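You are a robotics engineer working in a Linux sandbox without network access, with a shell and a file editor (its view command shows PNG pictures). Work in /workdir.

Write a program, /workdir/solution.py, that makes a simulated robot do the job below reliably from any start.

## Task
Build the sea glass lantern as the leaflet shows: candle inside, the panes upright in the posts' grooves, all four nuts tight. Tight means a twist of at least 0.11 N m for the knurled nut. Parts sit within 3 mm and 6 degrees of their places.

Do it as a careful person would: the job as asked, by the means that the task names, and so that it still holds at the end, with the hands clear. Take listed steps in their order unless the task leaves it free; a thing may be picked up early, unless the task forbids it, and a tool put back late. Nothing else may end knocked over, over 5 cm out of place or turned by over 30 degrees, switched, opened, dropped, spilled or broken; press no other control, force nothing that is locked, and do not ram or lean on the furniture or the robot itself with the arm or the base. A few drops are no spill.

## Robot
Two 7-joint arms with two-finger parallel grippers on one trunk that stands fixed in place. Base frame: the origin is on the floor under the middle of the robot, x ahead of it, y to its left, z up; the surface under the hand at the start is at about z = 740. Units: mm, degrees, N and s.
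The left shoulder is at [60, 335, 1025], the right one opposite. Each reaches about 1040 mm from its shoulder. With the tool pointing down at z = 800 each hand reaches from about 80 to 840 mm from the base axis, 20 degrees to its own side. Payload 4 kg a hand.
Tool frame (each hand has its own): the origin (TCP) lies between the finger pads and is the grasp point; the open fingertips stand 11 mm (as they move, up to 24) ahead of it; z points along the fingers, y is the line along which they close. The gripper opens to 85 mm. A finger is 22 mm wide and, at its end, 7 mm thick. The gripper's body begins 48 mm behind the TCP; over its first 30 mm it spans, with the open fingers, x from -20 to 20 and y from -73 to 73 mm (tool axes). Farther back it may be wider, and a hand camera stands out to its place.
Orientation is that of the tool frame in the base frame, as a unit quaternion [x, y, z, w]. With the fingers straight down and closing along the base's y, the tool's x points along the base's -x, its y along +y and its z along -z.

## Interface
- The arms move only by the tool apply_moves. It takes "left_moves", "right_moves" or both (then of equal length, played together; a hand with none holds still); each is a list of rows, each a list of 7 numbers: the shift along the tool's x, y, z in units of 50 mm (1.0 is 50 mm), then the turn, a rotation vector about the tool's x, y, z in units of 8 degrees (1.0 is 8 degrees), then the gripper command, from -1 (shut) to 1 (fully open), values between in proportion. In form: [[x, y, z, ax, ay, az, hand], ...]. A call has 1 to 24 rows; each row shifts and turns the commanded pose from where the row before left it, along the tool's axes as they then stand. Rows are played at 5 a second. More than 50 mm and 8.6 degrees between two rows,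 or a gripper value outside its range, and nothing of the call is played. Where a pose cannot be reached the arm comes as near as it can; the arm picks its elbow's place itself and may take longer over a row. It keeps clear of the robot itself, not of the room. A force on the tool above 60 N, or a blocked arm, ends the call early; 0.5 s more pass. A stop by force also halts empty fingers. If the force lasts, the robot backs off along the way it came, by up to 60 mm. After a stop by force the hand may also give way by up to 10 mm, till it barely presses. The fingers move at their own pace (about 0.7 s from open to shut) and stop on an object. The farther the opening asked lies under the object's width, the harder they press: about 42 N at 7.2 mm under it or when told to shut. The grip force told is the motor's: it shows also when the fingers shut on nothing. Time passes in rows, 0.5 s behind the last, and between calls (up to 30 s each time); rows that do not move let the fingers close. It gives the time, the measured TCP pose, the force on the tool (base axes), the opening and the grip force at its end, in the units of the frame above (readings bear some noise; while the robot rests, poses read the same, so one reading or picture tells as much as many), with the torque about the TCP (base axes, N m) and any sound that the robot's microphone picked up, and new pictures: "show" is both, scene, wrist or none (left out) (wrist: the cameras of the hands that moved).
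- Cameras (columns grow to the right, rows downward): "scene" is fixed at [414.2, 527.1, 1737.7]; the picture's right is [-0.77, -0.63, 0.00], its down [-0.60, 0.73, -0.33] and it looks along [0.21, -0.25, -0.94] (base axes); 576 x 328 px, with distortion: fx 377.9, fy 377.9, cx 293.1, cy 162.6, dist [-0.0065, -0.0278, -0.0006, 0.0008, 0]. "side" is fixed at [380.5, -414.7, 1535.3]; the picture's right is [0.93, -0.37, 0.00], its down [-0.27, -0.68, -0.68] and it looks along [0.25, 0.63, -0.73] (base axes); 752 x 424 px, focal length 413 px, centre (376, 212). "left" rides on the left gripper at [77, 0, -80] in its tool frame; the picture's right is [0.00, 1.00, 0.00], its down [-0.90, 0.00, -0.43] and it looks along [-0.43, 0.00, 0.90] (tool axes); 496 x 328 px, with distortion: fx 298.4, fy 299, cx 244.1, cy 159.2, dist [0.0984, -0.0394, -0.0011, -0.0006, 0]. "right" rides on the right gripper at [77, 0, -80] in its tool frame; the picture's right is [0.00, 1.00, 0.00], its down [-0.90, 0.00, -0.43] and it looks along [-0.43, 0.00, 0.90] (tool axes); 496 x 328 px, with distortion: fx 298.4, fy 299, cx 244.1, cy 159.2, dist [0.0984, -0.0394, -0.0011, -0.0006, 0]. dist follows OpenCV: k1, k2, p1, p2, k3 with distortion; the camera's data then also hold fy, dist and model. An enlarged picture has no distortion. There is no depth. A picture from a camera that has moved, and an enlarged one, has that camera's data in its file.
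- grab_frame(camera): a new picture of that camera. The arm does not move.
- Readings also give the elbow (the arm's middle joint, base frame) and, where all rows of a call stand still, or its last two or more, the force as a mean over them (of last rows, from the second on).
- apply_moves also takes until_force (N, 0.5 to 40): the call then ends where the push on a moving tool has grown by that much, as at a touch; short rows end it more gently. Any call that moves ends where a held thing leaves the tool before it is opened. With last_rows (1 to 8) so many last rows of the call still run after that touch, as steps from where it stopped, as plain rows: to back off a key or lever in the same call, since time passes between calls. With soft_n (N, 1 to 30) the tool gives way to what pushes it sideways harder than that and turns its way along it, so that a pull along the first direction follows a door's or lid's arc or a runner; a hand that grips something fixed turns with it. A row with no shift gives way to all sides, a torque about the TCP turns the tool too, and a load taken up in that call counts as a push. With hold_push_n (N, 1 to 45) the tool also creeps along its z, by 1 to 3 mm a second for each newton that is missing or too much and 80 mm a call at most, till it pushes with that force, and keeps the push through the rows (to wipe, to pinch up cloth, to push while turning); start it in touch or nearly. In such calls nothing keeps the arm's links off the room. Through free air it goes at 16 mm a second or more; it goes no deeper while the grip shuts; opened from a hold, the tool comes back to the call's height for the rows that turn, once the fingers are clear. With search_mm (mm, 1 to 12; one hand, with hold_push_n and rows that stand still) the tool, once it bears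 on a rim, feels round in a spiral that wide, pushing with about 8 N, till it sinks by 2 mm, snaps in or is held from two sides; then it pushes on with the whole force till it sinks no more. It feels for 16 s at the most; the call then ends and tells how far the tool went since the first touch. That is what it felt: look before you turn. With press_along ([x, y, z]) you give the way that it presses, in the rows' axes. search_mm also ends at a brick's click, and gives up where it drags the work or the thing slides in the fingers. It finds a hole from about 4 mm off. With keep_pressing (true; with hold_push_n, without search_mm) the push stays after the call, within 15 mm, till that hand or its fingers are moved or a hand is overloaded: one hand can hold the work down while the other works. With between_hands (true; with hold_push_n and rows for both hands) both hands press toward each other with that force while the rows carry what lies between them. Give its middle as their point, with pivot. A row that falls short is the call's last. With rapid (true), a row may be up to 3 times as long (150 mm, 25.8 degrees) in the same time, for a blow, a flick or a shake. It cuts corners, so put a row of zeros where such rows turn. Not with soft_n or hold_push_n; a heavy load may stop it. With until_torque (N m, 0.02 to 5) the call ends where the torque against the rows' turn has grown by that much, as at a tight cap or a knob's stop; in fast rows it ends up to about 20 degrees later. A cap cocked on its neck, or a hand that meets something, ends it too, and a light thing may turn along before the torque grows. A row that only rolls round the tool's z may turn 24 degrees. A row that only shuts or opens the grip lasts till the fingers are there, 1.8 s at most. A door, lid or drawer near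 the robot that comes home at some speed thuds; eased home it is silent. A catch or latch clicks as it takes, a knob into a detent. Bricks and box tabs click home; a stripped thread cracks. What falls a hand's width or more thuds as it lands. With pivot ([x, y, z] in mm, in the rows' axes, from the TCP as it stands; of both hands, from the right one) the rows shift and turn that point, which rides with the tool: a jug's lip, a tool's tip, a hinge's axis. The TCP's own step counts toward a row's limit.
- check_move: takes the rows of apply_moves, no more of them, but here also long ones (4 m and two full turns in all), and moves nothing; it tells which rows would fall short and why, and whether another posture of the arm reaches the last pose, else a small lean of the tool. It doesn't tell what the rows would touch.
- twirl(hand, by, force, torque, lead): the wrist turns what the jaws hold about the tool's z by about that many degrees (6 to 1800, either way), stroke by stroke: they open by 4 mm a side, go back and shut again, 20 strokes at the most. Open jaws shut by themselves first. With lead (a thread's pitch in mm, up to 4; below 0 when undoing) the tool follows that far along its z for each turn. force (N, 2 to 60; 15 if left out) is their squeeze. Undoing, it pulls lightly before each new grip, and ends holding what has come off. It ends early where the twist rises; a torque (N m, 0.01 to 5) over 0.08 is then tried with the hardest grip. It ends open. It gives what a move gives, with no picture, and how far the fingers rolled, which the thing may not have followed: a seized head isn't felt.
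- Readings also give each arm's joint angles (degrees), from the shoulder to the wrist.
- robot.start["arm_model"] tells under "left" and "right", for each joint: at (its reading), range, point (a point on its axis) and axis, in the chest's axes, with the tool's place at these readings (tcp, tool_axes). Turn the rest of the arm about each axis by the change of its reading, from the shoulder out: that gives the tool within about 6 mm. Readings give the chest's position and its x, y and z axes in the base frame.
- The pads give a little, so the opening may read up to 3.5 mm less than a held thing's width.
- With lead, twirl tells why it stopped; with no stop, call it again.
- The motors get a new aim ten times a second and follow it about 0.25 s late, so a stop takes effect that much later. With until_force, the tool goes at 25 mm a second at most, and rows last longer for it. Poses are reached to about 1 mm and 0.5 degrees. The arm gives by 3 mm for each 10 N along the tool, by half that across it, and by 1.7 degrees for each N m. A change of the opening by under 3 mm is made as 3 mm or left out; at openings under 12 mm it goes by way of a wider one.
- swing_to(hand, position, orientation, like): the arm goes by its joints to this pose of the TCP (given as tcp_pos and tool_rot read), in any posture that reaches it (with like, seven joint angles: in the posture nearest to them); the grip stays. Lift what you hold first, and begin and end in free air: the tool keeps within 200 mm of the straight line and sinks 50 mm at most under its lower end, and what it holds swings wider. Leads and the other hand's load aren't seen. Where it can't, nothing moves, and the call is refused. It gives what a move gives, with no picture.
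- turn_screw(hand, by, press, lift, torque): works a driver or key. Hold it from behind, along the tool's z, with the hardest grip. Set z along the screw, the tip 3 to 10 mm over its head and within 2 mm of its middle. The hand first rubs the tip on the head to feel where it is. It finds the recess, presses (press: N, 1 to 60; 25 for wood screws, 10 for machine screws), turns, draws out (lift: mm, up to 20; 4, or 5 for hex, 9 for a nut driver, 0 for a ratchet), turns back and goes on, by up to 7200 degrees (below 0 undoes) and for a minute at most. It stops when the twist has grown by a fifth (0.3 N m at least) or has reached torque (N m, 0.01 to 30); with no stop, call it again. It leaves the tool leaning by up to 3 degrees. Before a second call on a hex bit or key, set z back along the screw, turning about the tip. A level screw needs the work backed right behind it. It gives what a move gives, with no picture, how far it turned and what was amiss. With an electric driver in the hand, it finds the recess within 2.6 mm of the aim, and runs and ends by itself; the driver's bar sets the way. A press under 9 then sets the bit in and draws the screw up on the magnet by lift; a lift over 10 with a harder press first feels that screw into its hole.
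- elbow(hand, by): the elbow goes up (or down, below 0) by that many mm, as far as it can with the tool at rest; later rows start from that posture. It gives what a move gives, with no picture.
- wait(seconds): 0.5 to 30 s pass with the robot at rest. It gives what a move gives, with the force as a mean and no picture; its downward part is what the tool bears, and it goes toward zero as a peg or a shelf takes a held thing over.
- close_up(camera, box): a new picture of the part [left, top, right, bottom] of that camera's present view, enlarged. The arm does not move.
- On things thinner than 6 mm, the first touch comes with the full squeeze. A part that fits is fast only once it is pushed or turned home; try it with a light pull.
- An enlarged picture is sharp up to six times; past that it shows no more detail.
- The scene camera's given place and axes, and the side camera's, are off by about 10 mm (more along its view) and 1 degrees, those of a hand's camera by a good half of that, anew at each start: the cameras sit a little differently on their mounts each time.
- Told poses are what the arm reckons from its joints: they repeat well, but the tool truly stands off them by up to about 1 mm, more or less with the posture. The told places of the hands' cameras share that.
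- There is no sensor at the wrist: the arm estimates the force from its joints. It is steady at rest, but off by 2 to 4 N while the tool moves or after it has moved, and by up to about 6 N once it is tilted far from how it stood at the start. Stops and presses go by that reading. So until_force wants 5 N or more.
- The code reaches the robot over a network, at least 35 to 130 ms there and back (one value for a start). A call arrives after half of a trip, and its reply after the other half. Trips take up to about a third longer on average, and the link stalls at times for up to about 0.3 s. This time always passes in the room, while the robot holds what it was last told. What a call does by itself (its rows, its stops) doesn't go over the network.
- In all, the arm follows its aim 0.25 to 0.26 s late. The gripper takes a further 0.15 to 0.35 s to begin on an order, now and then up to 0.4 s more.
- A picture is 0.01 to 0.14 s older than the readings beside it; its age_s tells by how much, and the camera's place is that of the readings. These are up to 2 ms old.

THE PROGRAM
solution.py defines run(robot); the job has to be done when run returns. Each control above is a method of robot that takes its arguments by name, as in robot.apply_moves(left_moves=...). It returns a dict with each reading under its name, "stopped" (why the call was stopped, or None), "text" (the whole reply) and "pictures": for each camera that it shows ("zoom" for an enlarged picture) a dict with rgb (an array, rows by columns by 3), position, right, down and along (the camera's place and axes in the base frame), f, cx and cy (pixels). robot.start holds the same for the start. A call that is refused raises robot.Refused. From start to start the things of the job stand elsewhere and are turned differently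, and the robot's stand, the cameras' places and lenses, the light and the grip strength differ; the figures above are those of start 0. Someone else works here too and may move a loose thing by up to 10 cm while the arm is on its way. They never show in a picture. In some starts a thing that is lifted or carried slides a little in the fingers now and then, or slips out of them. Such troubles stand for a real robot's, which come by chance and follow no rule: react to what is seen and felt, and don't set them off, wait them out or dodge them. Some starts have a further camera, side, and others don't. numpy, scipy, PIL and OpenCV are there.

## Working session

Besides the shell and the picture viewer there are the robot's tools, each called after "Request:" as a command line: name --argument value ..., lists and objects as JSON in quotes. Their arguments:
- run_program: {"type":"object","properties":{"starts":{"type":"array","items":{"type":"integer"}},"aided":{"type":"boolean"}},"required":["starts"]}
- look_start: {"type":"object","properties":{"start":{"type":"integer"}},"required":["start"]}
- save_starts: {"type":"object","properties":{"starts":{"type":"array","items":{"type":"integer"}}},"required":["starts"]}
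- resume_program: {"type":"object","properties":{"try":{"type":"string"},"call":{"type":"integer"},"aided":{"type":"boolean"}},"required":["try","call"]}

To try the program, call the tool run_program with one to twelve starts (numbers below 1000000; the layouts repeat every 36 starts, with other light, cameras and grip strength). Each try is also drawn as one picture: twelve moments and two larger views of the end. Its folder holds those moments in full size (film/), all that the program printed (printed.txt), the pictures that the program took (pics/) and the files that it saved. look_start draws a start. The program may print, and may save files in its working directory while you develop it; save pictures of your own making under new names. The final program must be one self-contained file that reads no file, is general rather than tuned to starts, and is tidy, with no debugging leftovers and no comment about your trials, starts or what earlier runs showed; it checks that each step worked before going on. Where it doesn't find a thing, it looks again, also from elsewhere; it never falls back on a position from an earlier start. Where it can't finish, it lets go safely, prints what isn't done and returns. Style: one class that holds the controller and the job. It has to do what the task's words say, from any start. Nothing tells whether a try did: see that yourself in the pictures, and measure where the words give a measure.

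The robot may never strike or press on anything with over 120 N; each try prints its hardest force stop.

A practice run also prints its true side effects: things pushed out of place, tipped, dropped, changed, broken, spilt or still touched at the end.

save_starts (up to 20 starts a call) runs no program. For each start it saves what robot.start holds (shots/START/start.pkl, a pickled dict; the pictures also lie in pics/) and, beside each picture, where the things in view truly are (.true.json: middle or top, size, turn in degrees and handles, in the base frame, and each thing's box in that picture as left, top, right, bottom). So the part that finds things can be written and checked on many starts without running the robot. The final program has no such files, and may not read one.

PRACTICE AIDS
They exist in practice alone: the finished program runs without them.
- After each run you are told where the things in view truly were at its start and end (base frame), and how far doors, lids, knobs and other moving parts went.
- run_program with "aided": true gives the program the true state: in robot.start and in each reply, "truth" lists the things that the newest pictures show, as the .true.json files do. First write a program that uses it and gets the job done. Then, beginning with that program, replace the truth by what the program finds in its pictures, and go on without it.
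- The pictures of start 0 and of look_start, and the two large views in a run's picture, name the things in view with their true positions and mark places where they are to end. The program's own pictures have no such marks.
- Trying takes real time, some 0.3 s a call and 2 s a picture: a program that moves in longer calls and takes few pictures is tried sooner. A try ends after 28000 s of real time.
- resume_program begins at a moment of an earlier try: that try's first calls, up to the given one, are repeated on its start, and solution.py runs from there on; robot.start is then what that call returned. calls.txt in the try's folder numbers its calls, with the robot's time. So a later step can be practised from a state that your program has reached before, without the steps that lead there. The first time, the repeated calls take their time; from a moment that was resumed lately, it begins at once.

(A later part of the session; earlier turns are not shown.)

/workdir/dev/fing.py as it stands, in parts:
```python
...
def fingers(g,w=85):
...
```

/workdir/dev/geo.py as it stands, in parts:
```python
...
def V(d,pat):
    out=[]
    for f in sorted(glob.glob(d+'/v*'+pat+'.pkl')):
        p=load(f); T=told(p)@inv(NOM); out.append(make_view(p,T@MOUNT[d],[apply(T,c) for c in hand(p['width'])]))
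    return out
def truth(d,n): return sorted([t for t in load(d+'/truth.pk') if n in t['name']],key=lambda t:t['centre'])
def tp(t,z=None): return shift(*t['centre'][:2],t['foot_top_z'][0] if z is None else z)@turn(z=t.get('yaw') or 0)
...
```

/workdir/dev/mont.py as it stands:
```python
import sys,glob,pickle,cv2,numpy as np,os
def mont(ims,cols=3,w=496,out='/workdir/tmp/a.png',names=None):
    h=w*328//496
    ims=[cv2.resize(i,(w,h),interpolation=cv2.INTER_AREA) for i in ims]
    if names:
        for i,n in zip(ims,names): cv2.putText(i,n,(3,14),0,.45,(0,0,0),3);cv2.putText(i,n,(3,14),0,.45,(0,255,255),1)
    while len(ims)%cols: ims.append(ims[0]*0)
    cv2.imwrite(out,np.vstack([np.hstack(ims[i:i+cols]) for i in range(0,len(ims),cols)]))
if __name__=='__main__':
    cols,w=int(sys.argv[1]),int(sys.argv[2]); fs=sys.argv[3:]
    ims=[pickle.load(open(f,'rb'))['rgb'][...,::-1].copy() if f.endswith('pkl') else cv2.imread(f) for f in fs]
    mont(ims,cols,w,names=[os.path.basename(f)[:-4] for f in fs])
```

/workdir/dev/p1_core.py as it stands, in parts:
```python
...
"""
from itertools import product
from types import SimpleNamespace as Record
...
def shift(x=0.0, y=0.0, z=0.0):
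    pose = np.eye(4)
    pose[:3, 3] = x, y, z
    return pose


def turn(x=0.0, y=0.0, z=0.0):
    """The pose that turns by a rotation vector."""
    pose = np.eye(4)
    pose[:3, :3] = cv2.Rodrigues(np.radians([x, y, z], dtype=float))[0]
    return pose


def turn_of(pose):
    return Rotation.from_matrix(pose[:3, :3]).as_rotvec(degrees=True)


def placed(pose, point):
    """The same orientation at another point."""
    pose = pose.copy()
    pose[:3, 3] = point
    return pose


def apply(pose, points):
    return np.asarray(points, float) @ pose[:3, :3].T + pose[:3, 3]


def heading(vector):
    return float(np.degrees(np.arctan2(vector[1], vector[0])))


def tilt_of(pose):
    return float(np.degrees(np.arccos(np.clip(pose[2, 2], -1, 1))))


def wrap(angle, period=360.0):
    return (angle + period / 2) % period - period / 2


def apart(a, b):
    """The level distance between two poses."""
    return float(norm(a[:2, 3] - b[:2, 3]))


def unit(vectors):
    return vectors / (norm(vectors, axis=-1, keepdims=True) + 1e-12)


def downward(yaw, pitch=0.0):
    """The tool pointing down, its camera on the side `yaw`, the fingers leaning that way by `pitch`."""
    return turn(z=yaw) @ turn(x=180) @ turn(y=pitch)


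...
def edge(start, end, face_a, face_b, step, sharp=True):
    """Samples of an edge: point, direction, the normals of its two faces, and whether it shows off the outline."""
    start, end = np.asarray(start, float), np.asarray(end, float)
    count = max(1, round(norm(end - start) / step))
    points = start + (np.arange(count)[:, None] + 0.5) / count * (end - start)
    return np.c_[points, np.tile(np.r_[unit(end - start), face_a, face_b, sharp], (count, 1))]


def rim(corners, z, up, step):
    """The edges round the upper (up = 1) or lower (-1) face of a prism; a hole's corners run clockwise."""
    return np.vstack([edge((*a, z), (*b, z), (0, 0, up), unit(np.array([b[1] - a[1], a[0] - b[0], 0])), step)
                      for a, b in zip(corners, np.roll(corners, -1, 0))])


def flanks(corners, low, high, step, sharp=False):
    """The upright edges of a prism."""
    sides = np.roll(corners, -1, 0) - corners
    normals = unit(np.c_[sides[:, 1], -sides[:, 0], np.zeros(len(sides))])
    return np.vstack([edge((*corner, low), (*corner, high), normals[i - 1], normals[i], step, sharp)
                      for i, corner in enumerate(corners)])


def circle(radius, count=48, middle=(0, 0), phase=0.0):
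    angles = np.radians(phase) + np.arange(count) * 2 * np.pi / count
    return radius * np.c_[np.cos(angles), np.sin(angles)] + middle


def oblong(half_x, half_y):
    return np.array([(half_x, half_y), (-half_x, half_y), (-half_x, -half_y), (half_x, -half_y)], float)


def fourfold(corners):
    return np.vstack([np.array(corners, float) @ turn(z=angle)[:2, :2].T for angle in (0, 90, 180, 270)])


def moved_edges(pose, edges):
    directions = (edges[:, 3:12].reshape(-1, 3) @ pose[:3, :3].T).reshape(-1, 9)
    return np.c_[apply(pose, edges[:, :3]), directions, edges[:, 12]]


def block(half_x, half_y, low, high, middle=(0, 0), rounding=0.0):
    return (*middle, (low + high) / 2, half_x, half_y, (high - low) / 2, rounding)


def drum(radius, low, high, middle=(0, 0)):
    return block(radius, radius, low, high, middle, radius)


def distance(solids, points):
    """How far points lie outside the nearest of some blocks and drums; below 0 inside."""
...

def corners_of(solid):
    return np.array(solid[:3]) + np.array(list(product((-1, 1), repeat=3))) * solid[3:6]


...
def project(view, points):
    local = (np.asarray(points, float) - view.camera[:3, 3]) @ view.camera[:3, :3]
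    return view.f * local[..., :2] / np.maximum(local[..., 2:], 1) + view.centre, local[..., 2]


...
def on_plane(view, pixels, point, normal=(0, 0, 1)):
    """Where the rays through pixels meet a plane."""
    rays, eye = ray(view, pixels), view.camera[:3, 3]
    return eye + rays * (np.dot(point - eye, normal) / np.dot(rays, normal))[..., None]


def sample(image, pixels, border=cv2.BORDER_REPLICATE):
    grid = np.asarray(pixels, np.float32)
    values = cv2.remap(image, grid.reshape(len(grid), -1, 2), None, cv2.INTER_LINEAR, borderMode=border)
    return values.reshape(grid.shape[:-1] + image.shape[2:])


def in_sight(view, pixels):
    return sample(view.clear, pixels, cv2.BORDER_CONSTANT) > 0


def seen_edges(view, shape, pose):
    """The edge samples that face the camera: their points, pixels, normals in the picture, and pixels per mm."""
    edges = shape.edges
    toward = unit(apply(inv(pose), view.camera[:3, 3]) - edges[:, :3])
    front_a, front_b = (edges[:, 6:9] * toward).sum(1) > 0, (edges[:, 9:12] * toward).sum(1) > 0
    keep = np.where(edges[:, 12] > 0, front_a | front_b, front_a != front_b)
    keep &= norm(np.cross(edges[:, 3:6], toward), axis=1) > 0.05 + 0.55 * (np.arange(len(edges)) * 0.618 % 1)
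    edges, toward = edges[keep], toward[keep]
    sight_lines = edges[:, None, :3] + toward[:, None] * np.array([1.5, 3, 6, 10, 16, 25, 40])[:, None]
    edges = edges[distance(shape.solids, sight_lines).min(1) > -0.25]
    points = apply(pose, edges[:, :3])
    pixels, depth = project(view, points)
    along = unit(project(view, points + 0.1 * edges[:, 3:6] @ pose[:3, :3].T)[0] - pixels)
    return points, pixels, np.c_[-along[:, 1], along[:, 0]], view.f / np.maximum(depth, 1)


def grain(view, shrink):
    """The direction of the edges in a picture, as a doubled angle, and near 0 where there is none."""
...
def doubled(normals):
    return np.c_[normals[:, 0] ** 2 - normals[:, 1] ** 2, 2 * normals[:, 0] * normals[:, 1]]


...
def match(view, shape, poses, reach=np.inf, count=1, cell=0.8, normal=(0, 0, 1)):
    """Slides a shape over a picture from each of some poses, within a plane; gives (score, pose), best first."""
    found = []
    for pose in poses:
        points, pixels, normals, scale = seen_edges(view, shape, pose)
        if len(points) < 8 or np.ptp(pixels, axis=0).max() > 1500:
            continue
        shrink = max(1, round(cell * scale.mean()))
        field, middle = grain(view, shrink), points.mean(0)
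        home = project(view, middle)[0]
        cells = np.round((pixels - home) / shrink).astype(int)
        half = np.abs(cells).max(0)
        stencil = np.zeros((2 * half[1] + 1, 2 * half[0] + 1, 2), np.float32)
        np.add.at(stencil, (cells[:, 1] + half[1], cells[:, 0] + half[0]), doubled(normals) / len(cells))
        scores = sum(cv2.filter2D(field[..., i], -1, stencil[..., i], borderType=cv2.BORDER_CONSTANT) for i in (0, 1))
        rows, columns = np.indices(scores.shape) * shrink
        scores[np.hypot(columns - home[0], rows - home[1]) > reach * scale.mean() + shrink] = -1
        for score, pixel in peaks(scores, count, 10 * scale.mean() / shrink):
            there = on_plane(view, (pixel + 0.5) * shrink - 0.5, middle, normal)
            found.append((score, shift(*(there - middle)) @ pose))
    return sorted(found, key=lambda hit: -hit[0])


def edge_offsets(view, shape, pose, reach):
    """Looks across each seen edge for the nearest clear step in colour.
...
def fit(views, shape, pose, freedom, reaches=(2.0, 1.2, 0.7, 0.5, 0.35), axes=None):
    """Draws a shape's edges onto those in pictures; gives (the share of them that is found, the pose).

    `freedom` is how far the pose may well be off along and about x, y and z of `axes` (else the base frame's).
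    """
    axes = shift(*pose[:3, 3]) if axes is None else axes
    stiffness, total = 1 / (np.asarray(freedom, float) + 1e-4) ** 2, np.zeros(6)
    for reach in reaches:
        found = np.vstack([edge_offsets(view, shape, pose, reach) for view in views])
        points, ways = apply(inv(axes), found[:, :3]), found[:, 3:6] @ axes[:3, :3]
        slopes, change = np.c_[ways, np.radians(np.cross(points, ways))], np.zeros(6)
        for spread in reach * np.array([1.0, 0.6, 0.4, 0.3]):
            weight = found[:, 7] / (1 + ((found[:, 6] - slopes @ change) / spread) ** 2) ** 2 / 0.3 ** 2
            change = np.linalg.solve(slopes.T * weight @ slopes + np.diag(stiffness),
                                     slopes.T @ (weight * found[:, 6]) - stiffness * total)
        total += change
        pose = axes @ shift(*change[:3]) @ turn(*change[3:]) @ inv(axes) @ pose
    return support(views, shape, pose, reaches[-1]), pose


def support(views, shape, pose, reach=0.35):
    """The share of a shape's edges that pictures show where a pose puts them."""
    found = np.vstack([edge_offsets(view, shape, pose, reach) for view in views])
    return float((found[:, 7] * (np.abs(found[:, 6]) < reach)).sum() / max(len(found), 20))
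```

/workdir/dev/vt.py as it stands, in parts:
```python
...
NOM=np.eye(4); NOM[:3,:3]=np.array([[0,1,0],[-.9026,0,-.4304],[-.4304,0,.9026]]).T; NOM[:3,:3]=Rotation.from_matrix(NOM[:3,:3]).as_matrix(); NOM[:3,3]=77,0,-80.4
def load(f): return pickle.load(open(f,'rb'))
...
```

View /workdir/tmp/a.png

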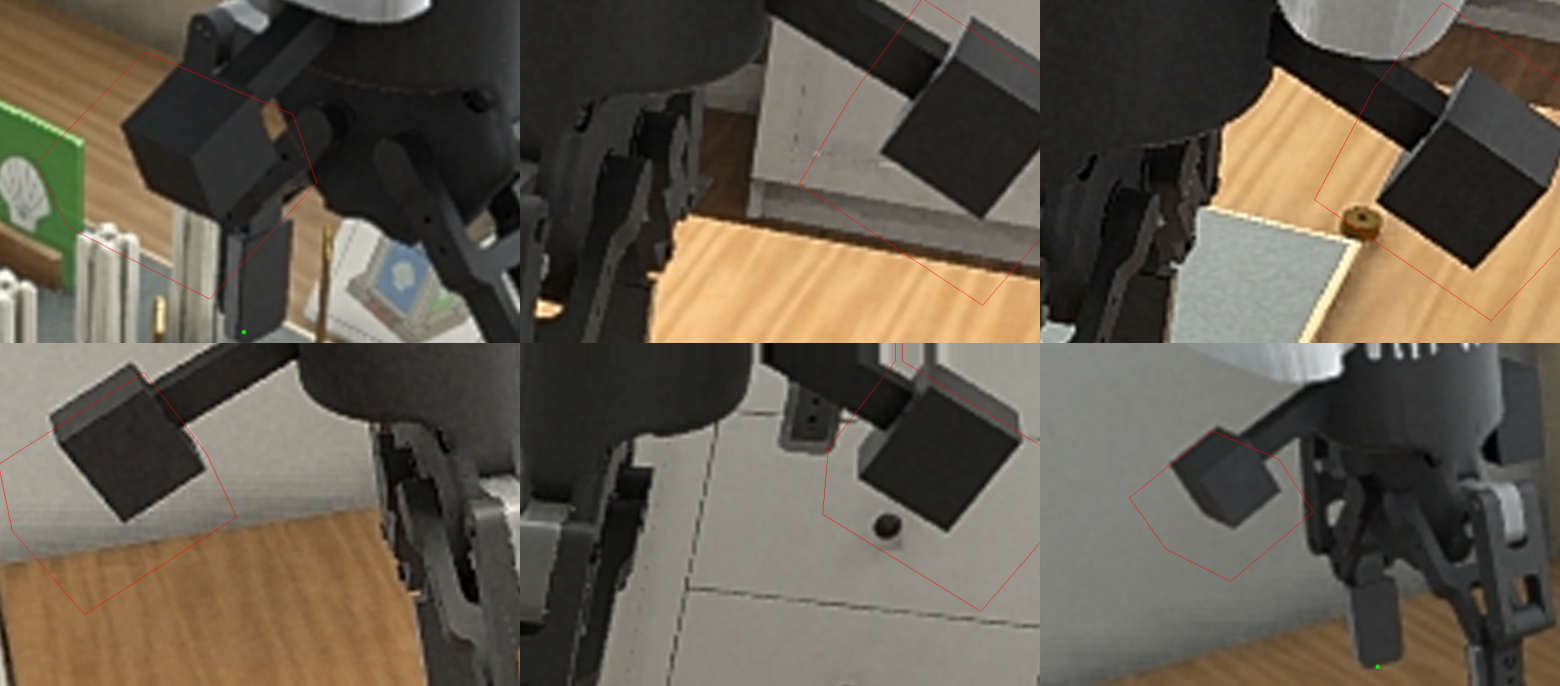

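```bash
cd /workdir && python3 - <<'E'
import re
s=open('dev/p1_core.py').read()
s=s.replace("field, middle = grain(view, shrink), points.mean(0)","field, middle = grain(view, shrink), np.median(points, axis=0)")
s=s.replace('''    return support(views, shape, pose, reaches[-1]), pose


def support(views, shape, pose, reach=0.35):
    """The share of a shape's edges that pictures show where a pose puts them."""
    found = np.vstack([edge_offsets(view, shape, pose, reach) for view in views])
    return float((found[:, 7] * (np.abs(found[:, 6]) < reach)).sum() / max(len(found), 20))
''','''    return support(views, shape, pose), pose


def support(views, shape, pose, cell=0.3):
    """How well pictures show a shape's edges where a pose puts them, from 0 (by chance) to 1."""
    agreement = [np.zeros(0)]
    for view in views:
        _, pixels, normals, scale = seen_edges(view, shape, pose)
        if len(pixels):
            shrink = max(1, round(cell * scale.mean()))
            found = sample(grain(view, shrink), (pixels + 0.5) / shrink - 0.5)
            agreement.append((found * doubled(normals)).sum(1)[in_sight(view, pixels)])
    agreement = np.concatenate(agreement)
    return float(agreement.sum() / max(len(agreement), 40))
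''')
open('dev/p1_core.py','w').write(s)
E
cat > dev/p2_parts.py <<'E'
from p1_core import *
# ---------------------------------------------------------------- the hand and the kit

TABLE, BOARD_HEIGHT = 740.0, 12.0
RODS, ROD_TOP = oblong(52, 52), 140.0


def make_shape(edges, solids, **facts):
    return Record(edges=np.vstack(edges), solids=solids, **facts)


def spins(step, end=360):
    return [turn(z=angle) for angle in np.arange(0, end, step)]


def fingertip(opening):
    """How far the fingertips stand ahead of the TCP."""
    return float(np.sqrt(57.5 ** 2 - (opening / 2 - 5.5) ** 2) - 33)


def open_fingers():
    """The edges of the two pads, fully open, in the tool frame."""
    arc = circle(4.9, 24)
    outline = np.vstack([(11, -26.7), arc[:7] + (6.1, 5.85), arc[6:13] + (-6.03, 5.85), (-10.93, -26.7)])
    edges = []
    for side in (1, -1):
        pad = np.vstack([rim(outline, side * 0.12, -side, 0.5), rim(outline, side * 1.7, side, 0.5),
                         rim(outline, side * 6.75, side, 0.5), flanks(outline, side * 0.12, side * 6.75, 0.5)])
        heel = edge((11, -26.7, side * 1.7), (11, -26.7, side * 6.75), (1, 0, 0), (0, -1, 0), 0.25)
        edges.append(moved_edges(shift(y=-42.5 * side) @ turn(x=90 + 0.05 * side),
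                                 np.vstack([pad[pad[:, 1] > -26.6], heel])))
    return make_shape(edges, [])


def post_shape():
    outline = fourfold([(7, 3.15), (11, 3.15), (11, 11), (3.15, 11), (3.15, 7)])
    mouth = fourfold([(7, 3.6), (11, 3.6), (11, 11), (3.6, 11), (3.6, 7)])
    return make_shape([rim(mouth, 99.3, 1, 1), rim(oblong(4, 4)[::-1], 100, 1, 1), rim(outline, 0, -1, 1),
                       flanks(outline, 0, 96, 4, sharp=True)],
                      [block(7, 7, 0, 99)] + [block(3.9, 3.9, 0, 99, middle) for middle in oblong(7.1, 7.1)],
                      name="post", count=4, rests=spins(10, 90))


def pane_shape():
    outline = oblong(2.5, 44.5)
    return make_shape([rim(outline, 93.5, 1, 1.5), rim(outline, 0.5, -1, 1.5), flanks(outline, 0, 93, 2)],
                      [block(2.5, 44.5, 0, 93.5)], name="pane", count=4, rests=spins(4, 180))


def rod_edges(low):
    return np.vstack([rim(circle(1.55, 24), ROD_TOP, 1, 1), flanks(circle(2.4, 24), low, ROD_TOP - 3, 3)])


def base_shape():
    plate, deck = oblong(74.7, 74.7), fourfold([(70.8, -40), (70.8, 40), (40, 40)])
    return make_shape([rim(plate, 19.5, 1, 4), rim(plate, 0.5, -1, 4), rim(deck, 24, 1, 8), rim(circle(23.2), 26, 1, 4),
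                       rim(circle(20.3)[::-1], 26, 1, 4)] + [moved_edges(shift(*rod), rod_edges(22)) for rod in RODS],
                      [block(74.7, 74.7, 0, 19.5)] + [drum(2.3, 0, ROD_TOP, rod) for rod in RODS],
                      name="base", count=1, rests=spins(3, 90))


def roof_shape():
    plate = oblong(70, 70)
    rope = [edge((-36, y, 49), (36, y, 49), (0, 0, 1), (0, np.sign(y), 0), 3) for y in (-5, 5)]
    return make_shape([rim(plate, 8, 1, 3), rim(plate, 0, -1, 3), rim(circle(18)[::-1], 8, 1, 3)] + rope
                      + [rim(circle(3.25, 20, rod)[::-1], 8, 1, 3) for rod in RODS],
                      [block(70, 70, 0, 8), block(41, 4.5, 30, 52)], name="roof", count=1,
                      rests=[shift(z=12) @ spin for spin in spins(3, 180)])


def candle_shape():
    outline = circle(19)
    return make_shape([rim(outline, 41.3, 1, 3), rim(outline, 0.5, -1, 3), flanks(outline, 1, 41, 2)],
                      [drum(18.9, 0, 41.3), drum(4, 0, 58)], name="candle", count=1, rests=[np.eye(4)])


def nut_shape():
    head, boss, hole = circle(11.55, 12, phase=15), circle(7, 24), circle(2.8, 24)[::-1]
    return make_shape([rim(head, 12, 1, 1), rim(head, 3, -1, 1), flanks(head, 3, 12, 1), rim(boss, 0, -1, 1),
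                       rim(hole, 12, 1, 1), rim(hole, 0, -1, 1)], [drum(11.1, 3, 12), drum(6.9, 0, 12)],
                      name="nut", count=4, rests=spins(10, 30))


def board_shape():
    return make_shape([rim(oblong(170, 370), BOARD_HEIGHT, 1, 8), rim(oblong(165, 365), BOARD_HEIGHT, 1, 8)],
                      [block(170, 370, 0, BOARD_HEIGHT)], name="board", count=1,
                      rests=[shift(z=-BOARD_HEIGHT) @ turn(z=angle) for angle in range(-8, 9)])


BASE, CANDLE, POST, PANE, ROOF, NUT, BOARD = base_shape(), candle_shape(), post_shape(), pane_shape(), roof_shape(), nut_shape(), board_shape()
E
cat > dev/det.py <<'E'
from geo import V,cal,truth,tp,load,draw,mont,time,sys
from p2_parts import *
def spot(views,kind):
    hits=[]
    for v in views:
        under=on_plane(v,v.centre,np.array([0,0,752.]))
        seen=[]
        for s,P in match(v,kind,[shift(*under)@r for r in kind.rests],count=2*kind.count):
            if len(seen)<kind.count*2+1 and all(apart(P,Q)>15 for Q in seen):
                seen.append(P)
                s1,Q=fit([v],kind,P,[5,5,0,0,0,5],(3,2,1))
                s2,Q=fit(views,kind,Q,[5,5,8,0,0,5],(4,2,1))
                hits.append((s2,s1,s,Q))
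    out=[]
    for h in sorted(hits,key=lambda h:-h[0]-h[1]):
        if all(apart(h[3],o[3])>15 for o in out): out.append(h)
    return out
for kind in (BOARD,BASE,ROOF,CANDLE,POST,PANE,NUT):
    print(kind.name); t0=time.time()
    for d in cal:
        vs=V(d,'survey'); T=[tp(t) for t in truth(d,kind.name)] or [tp(truth(d,'post')[0])@np.eye(4)]
        if kind is BOARD: T=[shift(T[0][0,3]+105,T[0][1,3]-165,740)]
        print(' ',d[-2:],' '.join('%s%.2f/%.2f/%.2f'%('e%.0f:'%min(apart(Q,t) for t in T) if min(apart(Q,t) for t in T)<12 else 'X:',a,b,c) for a,b,c,Q in spot(vs,kind)[:kind.count+2]))
    print('  t',(time.time()-t0)/8)
E
python3 dev/det.py
```

```text
board
  43 X:0.86/0.89/0.50 X:0.63/0.72/0.30 X:0.62/0.72/0.40
  45 X:0.85/0.74/0.25 X:0.69/0.86/0.38 X:0.53/0.86/0.36
  53 X:0.89/0.75/0.34 X:0.69/0.66/0.39 X:0.60/0.63/0.30
  56 X:0.87/0.93/0.34 X:0.62/0.75/0.27 X:0.57/0.71/0.27
  58 X:0.92/0.79/0.36 X:0.69/0.74/0.36 X:0.66/0.73/0.36
  59 X:0.82/0.68/0.43 X:0.68/0.79/0.39 X:0.58/0.65/0.40
  62 X:0.85/0.84/0.38 X:0.69/0.87/0.34 X:0.72/0.80/0.37
  71 X:0.84/0.67/0.24 X:0.66/0.82/0.35 X:0.62/0.82/0.35
  t 2.9117564260959625
base
  43 e2:0.79/0.80/0.47 X:0.22/0.24/0.24 X:0.11/0.14/0.14
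  45 e1:0.76/0.78/0.49 X:0.27/0.32/0.16 X:0.13/0.16/0.17
  53 e1:0.73/0.77/0.40 X:0.22/0.18/0.22 X:0.14/0.24/0.14
  56 e2:0.72/0.73/0.26 X:0.16/0.24/0.18 X:0.17/0.20/0.18
  58 e1:0.77/0.78/0.43 X:0.21/0.27/0.21 X:0.12/0.18/0.14
  59 e1:0.78/0.82/0.20 X:0.21/0.14/0.20 X:0.16/0.18/0.21
  62 e1:0.77/0.76/0.54 X:0.28/0.32/0.16 X:0.16/0.19/0.17
  71 e1:0.70/0.71/0.49 X:0.13/0.22/0.17 X:0.20/0.13/0.19
  t 3.3483974039554596
roof
  43 e2:0.85/0.85/0.77 X:0.40/0.41/0.38 X:0.33/0.36/0.45
  45 e0:0.84/0.86/0.79 X:0.48/0.47/0.33 X:0.33/0.29/0.28
  53 e1:0.80/0.82/0.70 X:0.42/0.44/0.45 X:0.36/0.28/0.28
  56 e0:0.81/0.83/0.73 X:0.43/0.39/0.42 X:0.29/0.25/0.26
  58 e2:0.81/0.82/0.74 X:0.44/0.45/0.45 X:0.32/0.35/0.25
  59 e0:0.83/0.84/0.75 X:0.43/0.48/0.34 X:0.30/0.39/0.34
  62 e1:0.82/0.83/0.74 X:0.46/0.51/0.37 X:0.26/0.37/0.35
  71 e1:0.80/0.83/0.62 X:0.46/0.49/0.34 X:0.27/0.29/0.26
  t 5.017033755779266
candle
  43 e2:0.90/0.98/0.97 X:0.52/0.70/0.94 X:0.24/0.45/0.60
  45 e0:0.92/0.94/0.94 X:0.54/0.84/0.94 X:0.25/0.48/0.43
  53 e1:0.84/0.86/0.87 X:0.55/0.86/0.92 X:0.25/0.44/0.57
  56 e0:0.78/0.90/0.44 X:0.50/0.84/0.89 X:0.24/0.41/0.61
  58 e2:0.90/0.93/0.93 X:0.49/0.76/0.93 X:0.29/0.49/0.85
  59 e0:0.90/0.94/0.92 X:0.43/0.93/0.93 X:0.25/0.50/0.59
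  62 e1:0.90/0.94/0.92 X:0.50/0.92/0.96 X:0.16/0.29/0.34
  71 e1:0.87/0.90/0.90 X:0.49/0.84/0.90 X:0.22/0.40/0.55
  t 0.288616418838501
post
  43 e2:0.58/0.63/0.48 e2:0.59/0.60/0.45 e2:0.55/0.64/0.40 e2:0.62/0.57/0.51 X:0.19/0.29/0.14 X:0.16/0.23/0.14
  45 e1:0.69/0.71/0.44 e1:0.64/0.68/0.30 e1:0.61/0.63/0.43 e1:0.61/0.62/0.40 X:0.15/0.21/0.18 X:0.21/0.10/0.17
  53 e0:0.65/0.65/0.38 e1:0.55/0.66/0.31 e1:0.56/0.63/0.24 e1:0.58/0.58/0.35 X:0.16/0.29/0.17 X:0.16/0.23/0.14
  56 e1:0.69/0.59/0.58 e0:0.62/0.62/0.41 e1:0.59/0.58/0.53 e0:0.44/0.55/0.42 X:0.19/0.19/0.17 X:0.14/0.16/0.12
  58 e2:0.67/0.74/0.30 e2:0.66/0.70/0.49 e2:0.61/0.62/0.25 e2:0.54/0.64/0.51 X:0.14/0.21/0.15 X:0.14/0.17/0.14
  59 e0:0.69/0.74/0.32 e0:0.68/0.70/0.46 e0:0.60/0.63/0.45 e0:0.61/0.54/0.14 X:0.25/0.13/0.18 X:0.16/0.21/0.20
  62 e2:0.67/0.68/0.43 e1:0.64/0.65/0.27 e2:0.63/0.64/0.38 e1:0.60/0.66/0.40 X:0.23/0.18/0.17 X:0.18/0.17/0.15
  71 e1:0.64/0.68/0.46 e1:0.58/0.61/0.22 e1:0.58/0.60/0.39 e1:0.57/0.60/0.42 X:0.25/0.22/0.15 X:0.25/0.21/0.19
  t 2.4355863332748413
pane
  43 e1:0.92/0.92/0.91 e2:0.86/0.86/0.90 X:0.77/0.83/0.78 X:0.76/0.83/0.81 X:0.74/0.85/0.82 X:0.76/0.82/0.82
  45 e1:0.89/0.91/0.90 e1:0.84/0.85/0.88 X:0.78/0.89/0.53 X:0.69/0.92/0.52 X:0.71/0.90/0.52 X:0.72/0.88/0.52
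  53 e1:0.88/0.90/0.92 e1:0.84/0.91/0.55 e2:0.74/0.73/0.91 e2:0.75/0.71/0.52 X:0.45/0.50/0.86 X:0.42/0.53/0.85
  56 e0:0.91/0.91/0.91 X:0.76/0.91/0.80 X:0.77/0.87/0.80 X:0.81/0.81/0.88 X:0.76/0.85/0.67 X:0.74/0.86/0.78
  58 e1:0.88/0.91/0.92 e2:0.85/0.90/0.52 e4:0.72/0.72/0.90 X:0.47/0.56/0.81 X:0.47/0.54/0.54 X:0.46/0.54/0.85
  59 e0:0.92/0.92/0.93 e1:0.86/0.90/0.52 e1:0.74/0.80/0.86 e0:0.71/0.73/0.92 X:0.42/0.58/0.52 X:0.46/0.52/0.53
  62 e2:0.90/0.91/0.92 X:0.82/0.91/0.51 e2:0.85/0.85/0.91 X:0.70/0.88/0.53 X:0.70/0.88/0.54 X:0.70/0.87/0.54
  71 e1:0.89/0.90/0.89 e0:0.82/0.82/0.89 e0:0.74/0.76/0.88 X:0.63/0.86/0.52 X:0.58/0.89/0.53 X:0.58/0.88/0.50
  t 4.837538927793503
nut
  43 e2:0.90/0.92/0.92 e2:0.80/0.90/0.92 e2:0.82/0.85/0.87 e2:0.64/0.91/0.93 X:0.24/0.40/0.37 X:0.24/0.38/0.34
  45 e1:0.90/0.95/0.94 e1:0.92/0.93/0.92 e1:0.52/0.91/0.92 e1:0.52/0.81/0.84 X:0.35/0.42/0.42 X:0.30/0.38/0.36
  53 e1:0.87/0.93/0.91 e1:0.88/0.91/0.92 e2:0.75/0.90/0.94 e6:0.40/0.83/0.86 X:0.39/0.40/0.33 X:0.39/0.39/0.30
  56 e0:0.89/0.93/0.93 e0:0.88/0.89/0.92 e0:0.88/0.89/0.90 e0:0.80/0.87/0.90 X:0.25/0.42/0.29 X:0.26/0.39/0.37
  58 e1:0.88/0.90/0.92 e1:0.88/0.88/0.90 e7:0.52/0.84/0.84 e4:0.35/0.80/0.82 X:0.23/0.42/0.45 X:0.26/0.38/0.36
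  59 e0:0.90/0.94/0.94 e0:0.88/0.89/0.90 e0:0.78/0.81/0.91 e6:0.47/0.82/0.72 X:0.28/0.43/0.31 X:0.29/0.42/0.30
  62 e1:0.91/0.95/0.93 e1:0.74/0.82/0.92 e2:0.55/0.87/0.89 e2:0.54/0.53/0.64 X:0.37/0.38/0.35 X:0.32/0.40/0.41
  71 e0:0.90/0.93/0.92 e0:0.89/0.93/0.92 e3:0.79/0.80/0.86 e5:0.26/0.41/0.48 X:0.30/0.33/0.35 X:0.17/0.41/0.41
  t 0.931404709815979
```

```bash
cd /workdir && python3 - <<'E'
import pickle,numpy as np
S=set()
for s in range(36):
    st=pickle.load(open(f'shots/{s}/start.pkl','rb')); m=st['arm_model']['left']
    S.add(str(np.round(np.array(m['point'])[1]+st['chest position']).tolist()))
print(S); print(m['point'],m['tcp'],m['at']); print({k:(v if k!='rgb' else v.shape) for k,v in st['pictures']['left'].items()}); print([k for k in st])
E
python3 - <<'E'
s=open('/workdir/dev/p1_core.py').read()
s=s.replace('''    edges, toward = edges[keep], toward[keep]
    sight_lines = edges[:, None, :3] + toward[:, None] * np.array([1.5, 3, 6, 10, 16, 25, 40])[:, None]
    edges = edges[distance(shape.solids, sight_lines).min(1) > -0.25]
''','''    edges = edges[keep][~screened(shape.solids, edges[keep, :3], toward[keep])]
''')
s=s.replace('''def corners_of(solid):''','''def screened(solids, points, ways):
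    """Whether the rays from points pass through any of some blocks and drums."""
    hit, ways = np.zeros(len(points), bool), ways + 1e-9
    flat = (ways[:, :2] ** 2).sum(1)
    for solid in np.asarray(solids, float):
        inward, half = solid[:3] - points, (solid[3:6] - 0.25) * np.sign(ways)
        enter, leave = ((inward - half) / ways).max(1), ((inward + half) / ways).min(1)
        if solid[6]:
            nearest = (inward[:, :2] * ways[:, :2]).sum(1) / flat
            chord = np.sqrt(np.maximum(nearest ** 2 + ((solid[6] - 0.25) ** 2 - (inward[:, :2] ** 2).sum(1)) / flat, 0))
            enter, leave = np.maximum(enter, nearest - chord), np.minimum(leave, nearest + chord)
        hit |= leave > np.maximum(enter, 0)
    return hit


def corners_of(solid):''')
open('/workdir/dev/p1_core.py','w').write(s)
E
cat > tmp/t.py <<'E'
import sys; sys.path.insert(0,'dev')
from geo import *
import p2_parts as K
def board(g):
    return Record(edges=np.vstack([rim(oblong(g[0],g[1]),12,1,8),rim(oblong(g[2],g[3]),12,1,8)]),solids=[])
for d in list(cal)[:4]:
    vs=V(d,'survey'); c=truth(d,'post')[0]['centre']; P=shift(c[0]+105,c[1]-165,740)
    hits=[]
    for v in vs:
        s,Q=match(v,K.BOARD,[shift(*on_plane(v,v.centre,np.array([0,0,752.])))@shift(z=-12)])[0]; hits.append(fit(vs,K.BOARD,Q,[9,9,3,0,0,3],(6,3,2,1)))
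    s,Q=max(hits,key=lambda h:h[0]); print(s,(Q-P)[:3,3],turn_of(Q))
E
python3 tmp/t.py; grep -h twirl runs/007_start0/printed.txt | cut -c1-600 | head -5
```

```text
{'[60.0, 336.0, 1025.0]', '[58.0, 335.0, 1025.0]', '[61.0, 335.0, 1025.0]', '[63.0, 335.0, 1025.0]', '[57.0, 335.0, 1025.0]', '[62.0, 335.0, 1025.0]', '[60.0, 335.0, 1025.0]', '[59.0, 336.0, 1025.0]', '[59.0, 335.0, 1025.0]'}
[[60.0, 330.0, -128.4], [58.6, 335.2, 0.0], [134.5, 362.1, 194.5], [216.1, 378.0, 387.8], [369.5, 512.0, 343.0], [445.5, 582.4, 320.8], [445.7, 582.4, 153.3]] [445.7, 582.6, 11.3] [-14.95, 22.42, 27.56, 82.21, -10.38, 77.84, -137.09]
{'position': array([ 368.7,  582.1, 1116.5]), 'right': array([5.0e-04, 1.0e+00, 1.4e-03]), 'down': array([ 0.9024, -0.001 ,  0.4309]), 'along': array([ 0.4309,  0.001 , -0.9024]), 'f': 298.4, 'cx': 244.1, 'cy': 159.2, 'fy': 299.0, 'dist': array([ 0.0984, -0.0394, -0.0011, -0.0006,  0.    ]), 'model': 'radial', 'age_s': 0.018, 'rgb': (328, 496, 3)}
['stopped', 'text', 'clock', 'left_tcp_pos', 'left_tool_rot', 'left_contact_force', 'left_ft_torque', 'left_grip_width', 'left_grasp_force', 'left_joint angles', 'left_elbow', 'right_tcp_pos', 'right_tool_rot', 'right_contact_force', 'right_ft_torque', 'right_grip_width', 'right_grasp_force', 'right_joint angles', 'right_elbow', 'chest position', 'chest axes', 'pictures', 'arm_model']
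0.860695018009515 [ 2.1  -0.13 -1.78] [0.   0.   0.04]
0.9506476387538203 [-0.32 -0.28 -2.85] [0.   0.   0.07]
0.7468689126636163 [-2.05  0.15  2.57] [-0.    0.   -0.17]
0.87084577129521 [ 0.24  0.56 -2.85] [ 0.    0.   -0.02]
222.9 rt84 twirl l [543.8 250.3 910.8]   F [-1.6, -0.3, 0.2] T [0.06, -0.43, 0.21] w 34.7 0.1 q [-11  36 -33  89  22  62  62] fingers rolled: 90.0 | strokes: 2
255.1 rt136 twirl l [543.6 249.3 909.7]   F [-0.7, 0.2, -0.5] T [-0.07, -0.26, 0.1] w 34.7 0.1 q [ -8  35 -28  89  19  60  65] fingers rolled: 360.0 | strokes: 4
314.9 rt215 twirl l [542.9 248.9 908.7]   F [-0.4, 0.8, 0.0] T [-0.2, -0.19, 0.23] w 34.7 0.0 q [ -6  34 -25  90  17  59  67] fingers rolled: 720.0 | strokes: 6
375.0 rt298 twirl l [542.9 249.6 908. ]   F [-0.5, 0.6, -1.0] T [0.02, -0.17, 0.22] w 34.7 0.0 q [ -5  34 -24  90  16  58  67] fingers rolled: 720.0 | strokes: 6
403.9 rt340 twirl l [542.5 249.3 908.1]   F [-0.5, -0.3, -0.3] T [0.03, -0.24, 0.04] w 34.7 0.0 q [-13  36 -37  91  25  60 111] fingers rolled: 262.0 | strokes: 4 | stopped: the twist at the wrist rose to the torque asked for
```

```bash
cd /workdir && cat > dev/p2_parts.py <<'E'
from p1_core import *


# ---------------------------------------------------------------- the arm and the hand

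SHOULDER = np.array([60.0, 335.0, 1025.0])
UPPER_ARM, FOREARM, WRIST_TO_TCP, REACH = 421.0, 314.0, 310.0, 725.0
WIDE_OPEN = 85.0
FRAME = np.array([496, 328])


def wrist_of(tool):
    """The way from the shoulder to the wrist."""
    return tool[:3, 3] - WRIST_TO_TCP * tool[:3, 2] - SHOULDER


def strain(tool):
    """How awkward a pose of the tool is for the arm with its elbow up; infinite where it can't be had."""
    wrist = wrist_of(tool)
    span, lean = norm(wrist), 180 - tilt_of(tool)
    if not 330 < span <= REACH or lean > 68:
        return np.inf
    slope = np.arcsin(wrist[2] / span) - np.arccos((span ** 2 + FOREARM ** 2 - UPPER_ARM ** 2) / (2 * span * FOREARM))
    forearm = np.append(np.cos(slope) * unit(wrist[:2]), np.sin(slope)) @ tool[:3, :3]
    bend, roll = np.degrees(np.arccos(forearm[2])), abs(heading(forearm))
    if not 15 < bend < 108 or roll > 150:
        return np.inf
    return max(span - 680, 0) / 25 + (roll / 110) ** 4 + (lean / 45) ** 2


def leaning(axis):
    """The tool along an axis, by the least turn from pointing down with its camera ahead."""
    return turn(*unit(np.cross((0, 0, -1), axis)) * np.degrees(np.arccos(np.clip(-axis[2], -1, 1)))) @ downward(0)


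def blend(start, end, share):
    """A pose of the tool between two others; it rolls by the way that keeps the wrist within its range."""
    yaws = []
    for tool in (start, end):
        outward = heading(wrist_of(tool))
        yaws.append(outward + wrap(-heading((inv(leaning(tool[:3, 2])) @ tool)[:3, 0]) - outward))
    mean = start + share * (end - start)
    return placed(leaning(unit(mean[:3, 2])) @ turn(z=-yaws[0] - share * (yaws[1] - yaws[0])), mean[:3, 3])


def within_reach(tool):
    """A pose of the tool, drawn toward the shoulder at its own height if the arm is too short for it."""
    wrist = wrist_of(tool)
    excess = norm(wrist[:2]) - np.sqrt((REACH - 0.1) ** 2 - wrist[2] ** 2)
    return shift(*-max(excess, 0) * unit(wrist[:2])) @ tool


def fingertip(opening):
    """How far the fingertips stand ahead of the TCP."""
    return float(np.sqrt(57.5 ** 2 - (opening / 2 - 5.5) ** 2) - 33)


def finger_blocks(opening):
    """The room that the pads and the links behind them take, in the tool frame."""
    tip, half = fingertip(opening), opening / 2
    layers = [(11, half, half + 7, 38, 0), (9, half, half + 13, 38, 12), (14, half, half + 20, 45, 30),
              (19, half, half + 31, 62, 40), (20, min(half, 25), max(half + 31, 62), tip + 78, 62)]
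    return [block(x, (outer - inner) / 2, tip - back, tip - front, (0, side * (inner + outer) / 2))
            for x, inner, outer, back, front in layers for side in (1, -1)]


def skin(solids, spacing):
    """Points all over some blocks."""
    points = []
    for solid in np.asarray(solids, float):
        lines = [np.linspace(-1, 1, int(2 * half / spacing) + 2) for half in solid[3:6]]
        grid = np.stack(np.meshgrid(*lines), -1).reshape(-1, 3)
        points.append(solid[:3] + grid[np.abs(grid).max(1) == 1] * solid[3:6])
    return np.vstack(points)


@cache
def hand_points(opening):
    """Points all over the fingers, the camera, the gripper's body and the wrist, in the tool frame."""
    body = [np.c_[circle(radius, 24), np.full(24, z)]
            for radius, levels in ((39, range(-75, -135, -10)), (48, range(-135, -360, -15))) for z in levels]
    return np.vstack([skin(finger_blocks(opening) + [block(20, 16, -118, -76, (83, 0))], 8)] + body)


# ---------------------------------------------------------------- the kit

TABLE, BOARD_TOP, CRUISE = 740.0, 752.0, 950.0
RODS, ROD_TOP = oblong(52, 52), 140.0
THREAD_PITCH, TWIST = 0.8, 0.2


def make_shape(edges, solids, **facts):
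    return Record(edges=np.vstack(edges), solids=solids, **facts)


def spins(step, end=360):
    return [turn(z=angle) for angle in np.arange(0, end, step)]


def grip(width, point, spin, pitch, roll=0.0, inset=11.0):
    """The tool's pose on a part of some width, with a point of the part `inset` behind the fingertips."""
    return spin @ shift(*point) @ turn(x=roll) @ downward(0, pitch) @ shift(z=inset - fingertip(width))


def open_fingers():
    """The two pads, fully open, in the tool frame."""
    arc = circle(4.9, 24)
    outline = np.vstack([(11, -26.7), arc[:7] + (6.1, 5.85), arc[6:13] + (-6.03, 5.85), (-10.93, -26.7)])
    edges = []
    for side in (1, -1):
        pad = np.vstack([rim(outline, side * 0.12, -side, 0.5), rim(outline, side * 1.7, side, 0.5),
                         rim(outline, side * 6.75, side, 0.5), flanks(outline, side * 0.12, side * 6.75, 0.5)])
        heel = edge((11, -26.7, side * 1.7), (11, -26.7, side * 6.75), (1, 0, 0), (0, -1, 0), 0.25)
        edges.append(moved_edges(shift(y=-WIDE_OPEN / 2 * side) @ turn(x=90 + 0.05 * side),
                                 np.vstack([pad[pad[:, 1] > -26.6], heel])))
    return make_shape(edges, [])


def board_shape():
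    return make_shape([rim(oblong(170, 370), 0, 1, 8), rim(oblong(165, 365), 0, 1, 8)],
                      [block(170, 370, TABLE - BOARD_TOP - 20, 0)])


def rods_shape(low):
    """The base's four rods from a height up."""
    rod = np.vstack([rim(circle(1.55, 24), ROD_TOP, 1, 1), flanks(circle(2.4, 24), low, ROD_TOP - 3, (ROD_TOP - low) / 40)])
    return make_shape([moved_edges(shift(*place), rod) for place in RODS], [drum(2.3, 0, ROD_TOP, place) for place in RODS])


def base_kind():
    plate, deck, rods = oblong(74.7, 74.7), fourfold([(70.8, -40), (70.8, 40), (40, 40)]), rods_shape(22)
    return make_shape(
        [rim(plate, 19.5, 1, 4), rim(plate, 0.5, -1, 4), rim(deck, 24, 1, 8), rim(circle(23.2), 26, 1, 4),
         rim(circle(20.3)[::-1], 26, 1, 4), rods.edges], [block(74.7, 74.7, 0, 19.5)] + rods.solids,
        name="base", count=1, rests=spins(3, 90), width=5, opening=24, leans=[0], entry=0,
        grips=[(0, shift(*rod) @ grip(5, (0, 0, 100), spin, 30)) for rod in RODS for spin in spins(30)])


def candle_kind():
    outline = circle(19)
    return make_shape(
        [rim(outline, 41.3, 1, 3), rim(outline, 0.5, -1, 3), flanks(outline, 1, 41, 2)],
        [drum(18.9, 0, 41.3), drum(4, 0, 58)],
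        name="candle", count=1, rests=[np.eye(4)], width=38, opening=52, leans=[0], entry=3, alike=spins(15),
        grips=[(abs(pitch - 15) / 30, grip(38, (0, 0, 29), spin, pitch)) for spin in spins(15) for pitch in (0, 15, 30, 45)])


def post_kind():
    outline = fourfold([(7, 3.15), (11, 3.15), (11, 11), (3.15, 11), (3.15, 7)])
    mouth = fourfold([(7, 3.6), (11, 3.6), (11, 11), (3.6, 11), (3.6, 7)])
    return make_shape(
        [rim(mouth, 99.3, 1, 1), rim(oblong(4, 4)[::-1], 100, 1, 1), rim(outline, 0, -1, 1), flanks(outline, 0, 96, 4, True)],
        [block(7, 7, 0, 99)] + [block(3.9, 3.9, 0, 99, middle) for middle in oblong(7.1, 7.1)],
        name="post", count=4, rests=spins(10, 90), width=22, opening=34, leans=[0], entry=120, alike=spins(90),
        grips=[(abs(pitch - 15) / 30, grip(22, (0, 0, 87), spin, pitch)) for spin in spins(90) for pitch in (5, 15, 25, 35, 45)])


def pane_kind():
    outline = oblong(44.5, 2.5)
    return make_shape(
        [rim(outline, 93.5, 1, 1), rim(outline, 0.5, -1, 1), flanks(outline, 0, 93, 2)], [block(44.5, 2.5, 0, 93.5)],
        name="pane", count=4, rests=spins(4, 180), width=5, opening=22, leans=[0, 2, -2, 4, -4], entry=96, alike=spins(180),
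        grips=[(abs(pitch - 10) / 20 + ahead / 40, grip(5, (ahead, 0, 81), spin, pitch))
               for spin in spins(180) for pitch in (0, 10, 20, 30, 40) for ahead in (0, 18)])


def roof_kind():
    plate = oblong(70, 70)
    rope = [edge((-36, y, 49), (36, y, 49), (0, 0, 1), (0, np.sign(y), 0), 3) for y in (-5, 5)]
    holes = [rim(circle(3.25, 20, place)[::-1], 8, 1, 3) for place in RODS]
    return make_shape(
        [rim(plate, 8, 1, 3), rim(plate, 0, -1, 3), rim(circle(18)[::-1], 8, 1, 3)] + rope + holes,
        [block(70, 70, 0, 8), block(41, 4.5, 30, 48)],
        name="roof", count=1, rests=[shift(z=12) @ spin for spin in spins(3, 180)], width=12, opening=34, leans=[0],
        entry=20, alike=spins(180),
        grips=[(abs(pitch - 15) / 30 + abs(roll) / 6, grip(12, (0, 0, 50), spin, pitch, roll))
               for spin in spins(180) for pitch in (5, 15, 25, 35) for roll in (0, 4, -4, 8, -8, 14, -14)])


def nut_kind():
    head, boss, hole = circle(11.55, 12, phase=15), circle(7, 24), circle(2.8, 24)[::-1]
    return make_shape(
        [rim(head, 12, 1, 1), rim(head, 3, -1, 1), flanks(head, 3, 12, 1), rim(boss, 0, -1, 1), rim(hole, 12, 1, 1),
         rim(hole, 0, -1, 1)], [drum(11.1, 3, 12), drum(6.9, 0, 12)],
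        name="nut", count=4, rests=spins(10, 30), width=22, opening=36, leans=[0], entry=7, alike=spins(30),
        grips=[(min(pitch, 60) / 30 + (5.5 - inset) / 3, grip(22, (0, 0, 7.5), spin, pitch, inset=inset))
               for spin in spins(30) for pitch in (0, 15, 30, 45, 60, 155) for inset in (5.5, 3, 1.5, 0, -1)])


FINGERS, BOARD, ROD_TIPS = open_fingers(), board_shape(), rods_shape(ROD_TOP - 11)
BASE, CANDLE, POST, PANE, ROOF, NUT = base_kind(), candle_kind(), post_kind(), pane_kind(), roof_kind(), nut_kind()
E
cat > dev/p3_job.py <<'E'
from p2_parts import *


# ---------------------------------------------------------------- finding things in pictures

def glass_only(view):
    """A view with all but the blue and green things hidden."""
    cool = (np.minimum(view.lab[..., 1], view.lab[..., 2]) < -22).astype(np.uint8)
    return Record(**{**vars(view), "grains": {}, "clear": view.clear * cv2.dilate(cool, np.ones((7, 7), np.uint8))})


def glass_colour(views, pose):
    """Whether the pane at a pose is blue or green; None if it is neither."""
    points = apply(pose, [(x, 0, 92) for x in range(-40, 41, 4)])
    pixels = [project(view, points)[0] for view in views]
    seen = np.vstack([sample(view.lab, where)[in_sight(view, where)] for view, where in zip(views, pixels)])
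    _, red, yellow = np.median(seen, axis=0) if len(seen) else np.zeros(3)
    return None if min(red, yellow) > -15 else "blue" if yellow < red else "green"


def best_fit(views, shape, hits, freedom, reaches=(2.0, 1.2, 0.7, 0.5, 0.35), axes=None):
    """The best (score, pose) among the fits from some rough matches."""
    return max((fit(views, shape, pose, freedom, reaches, axes) for _, pose in hits),
               key=lambda hit: hit[0], default=(0.0, None))


def distinct(hits, count):
    """The best matches that stand apart."""
    kept = []
    for hit in sorted(hits, key=lambda hit: -hit[0]):
        if len(kept) < count and hit[0] > 0.1 and all(apart(hit[1], other[1]) > 15 for other in kept):
            kept.append(hit)
    return kept


def middle_of(kind, pose):
    return apply(pose, kind.solids[0][:3])


def size_of(kind):
    return 2 * norm(kind.solids[0][3:6])


# ---------------------------------------------------------------- the controller and the job

class LanternBuilder:
    """Moves the robot, keeps track of the kit and builds the lantern. A step that fails raises RuntimeError."""

    def __init__(self, robot):
        self.robot = robot
        self.opening = WIDE_OPEN
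        self.tool, self.width = self.pose_in(robot.start, "left"), WIDE_OPEN
        self.mount = self.board = self.held = None
        self.base = Record(kind=BASE, pose=None)
        self.loose, self.built, self.holders = [], [], []

    # ------------------------------------------------------------ moving

    @staticmethod
    def pose_in(reply, hand):
        pose = shift(*reply[hand + "_tcp_pos"])
        pose[:3, :3] = Rotation.from_quat(reply[hand + "_tool_rot"]).as_matrix()
        return pose

    def call(self, control, **arguments):
        reply = getattr(self.robot, control)(**arguments)
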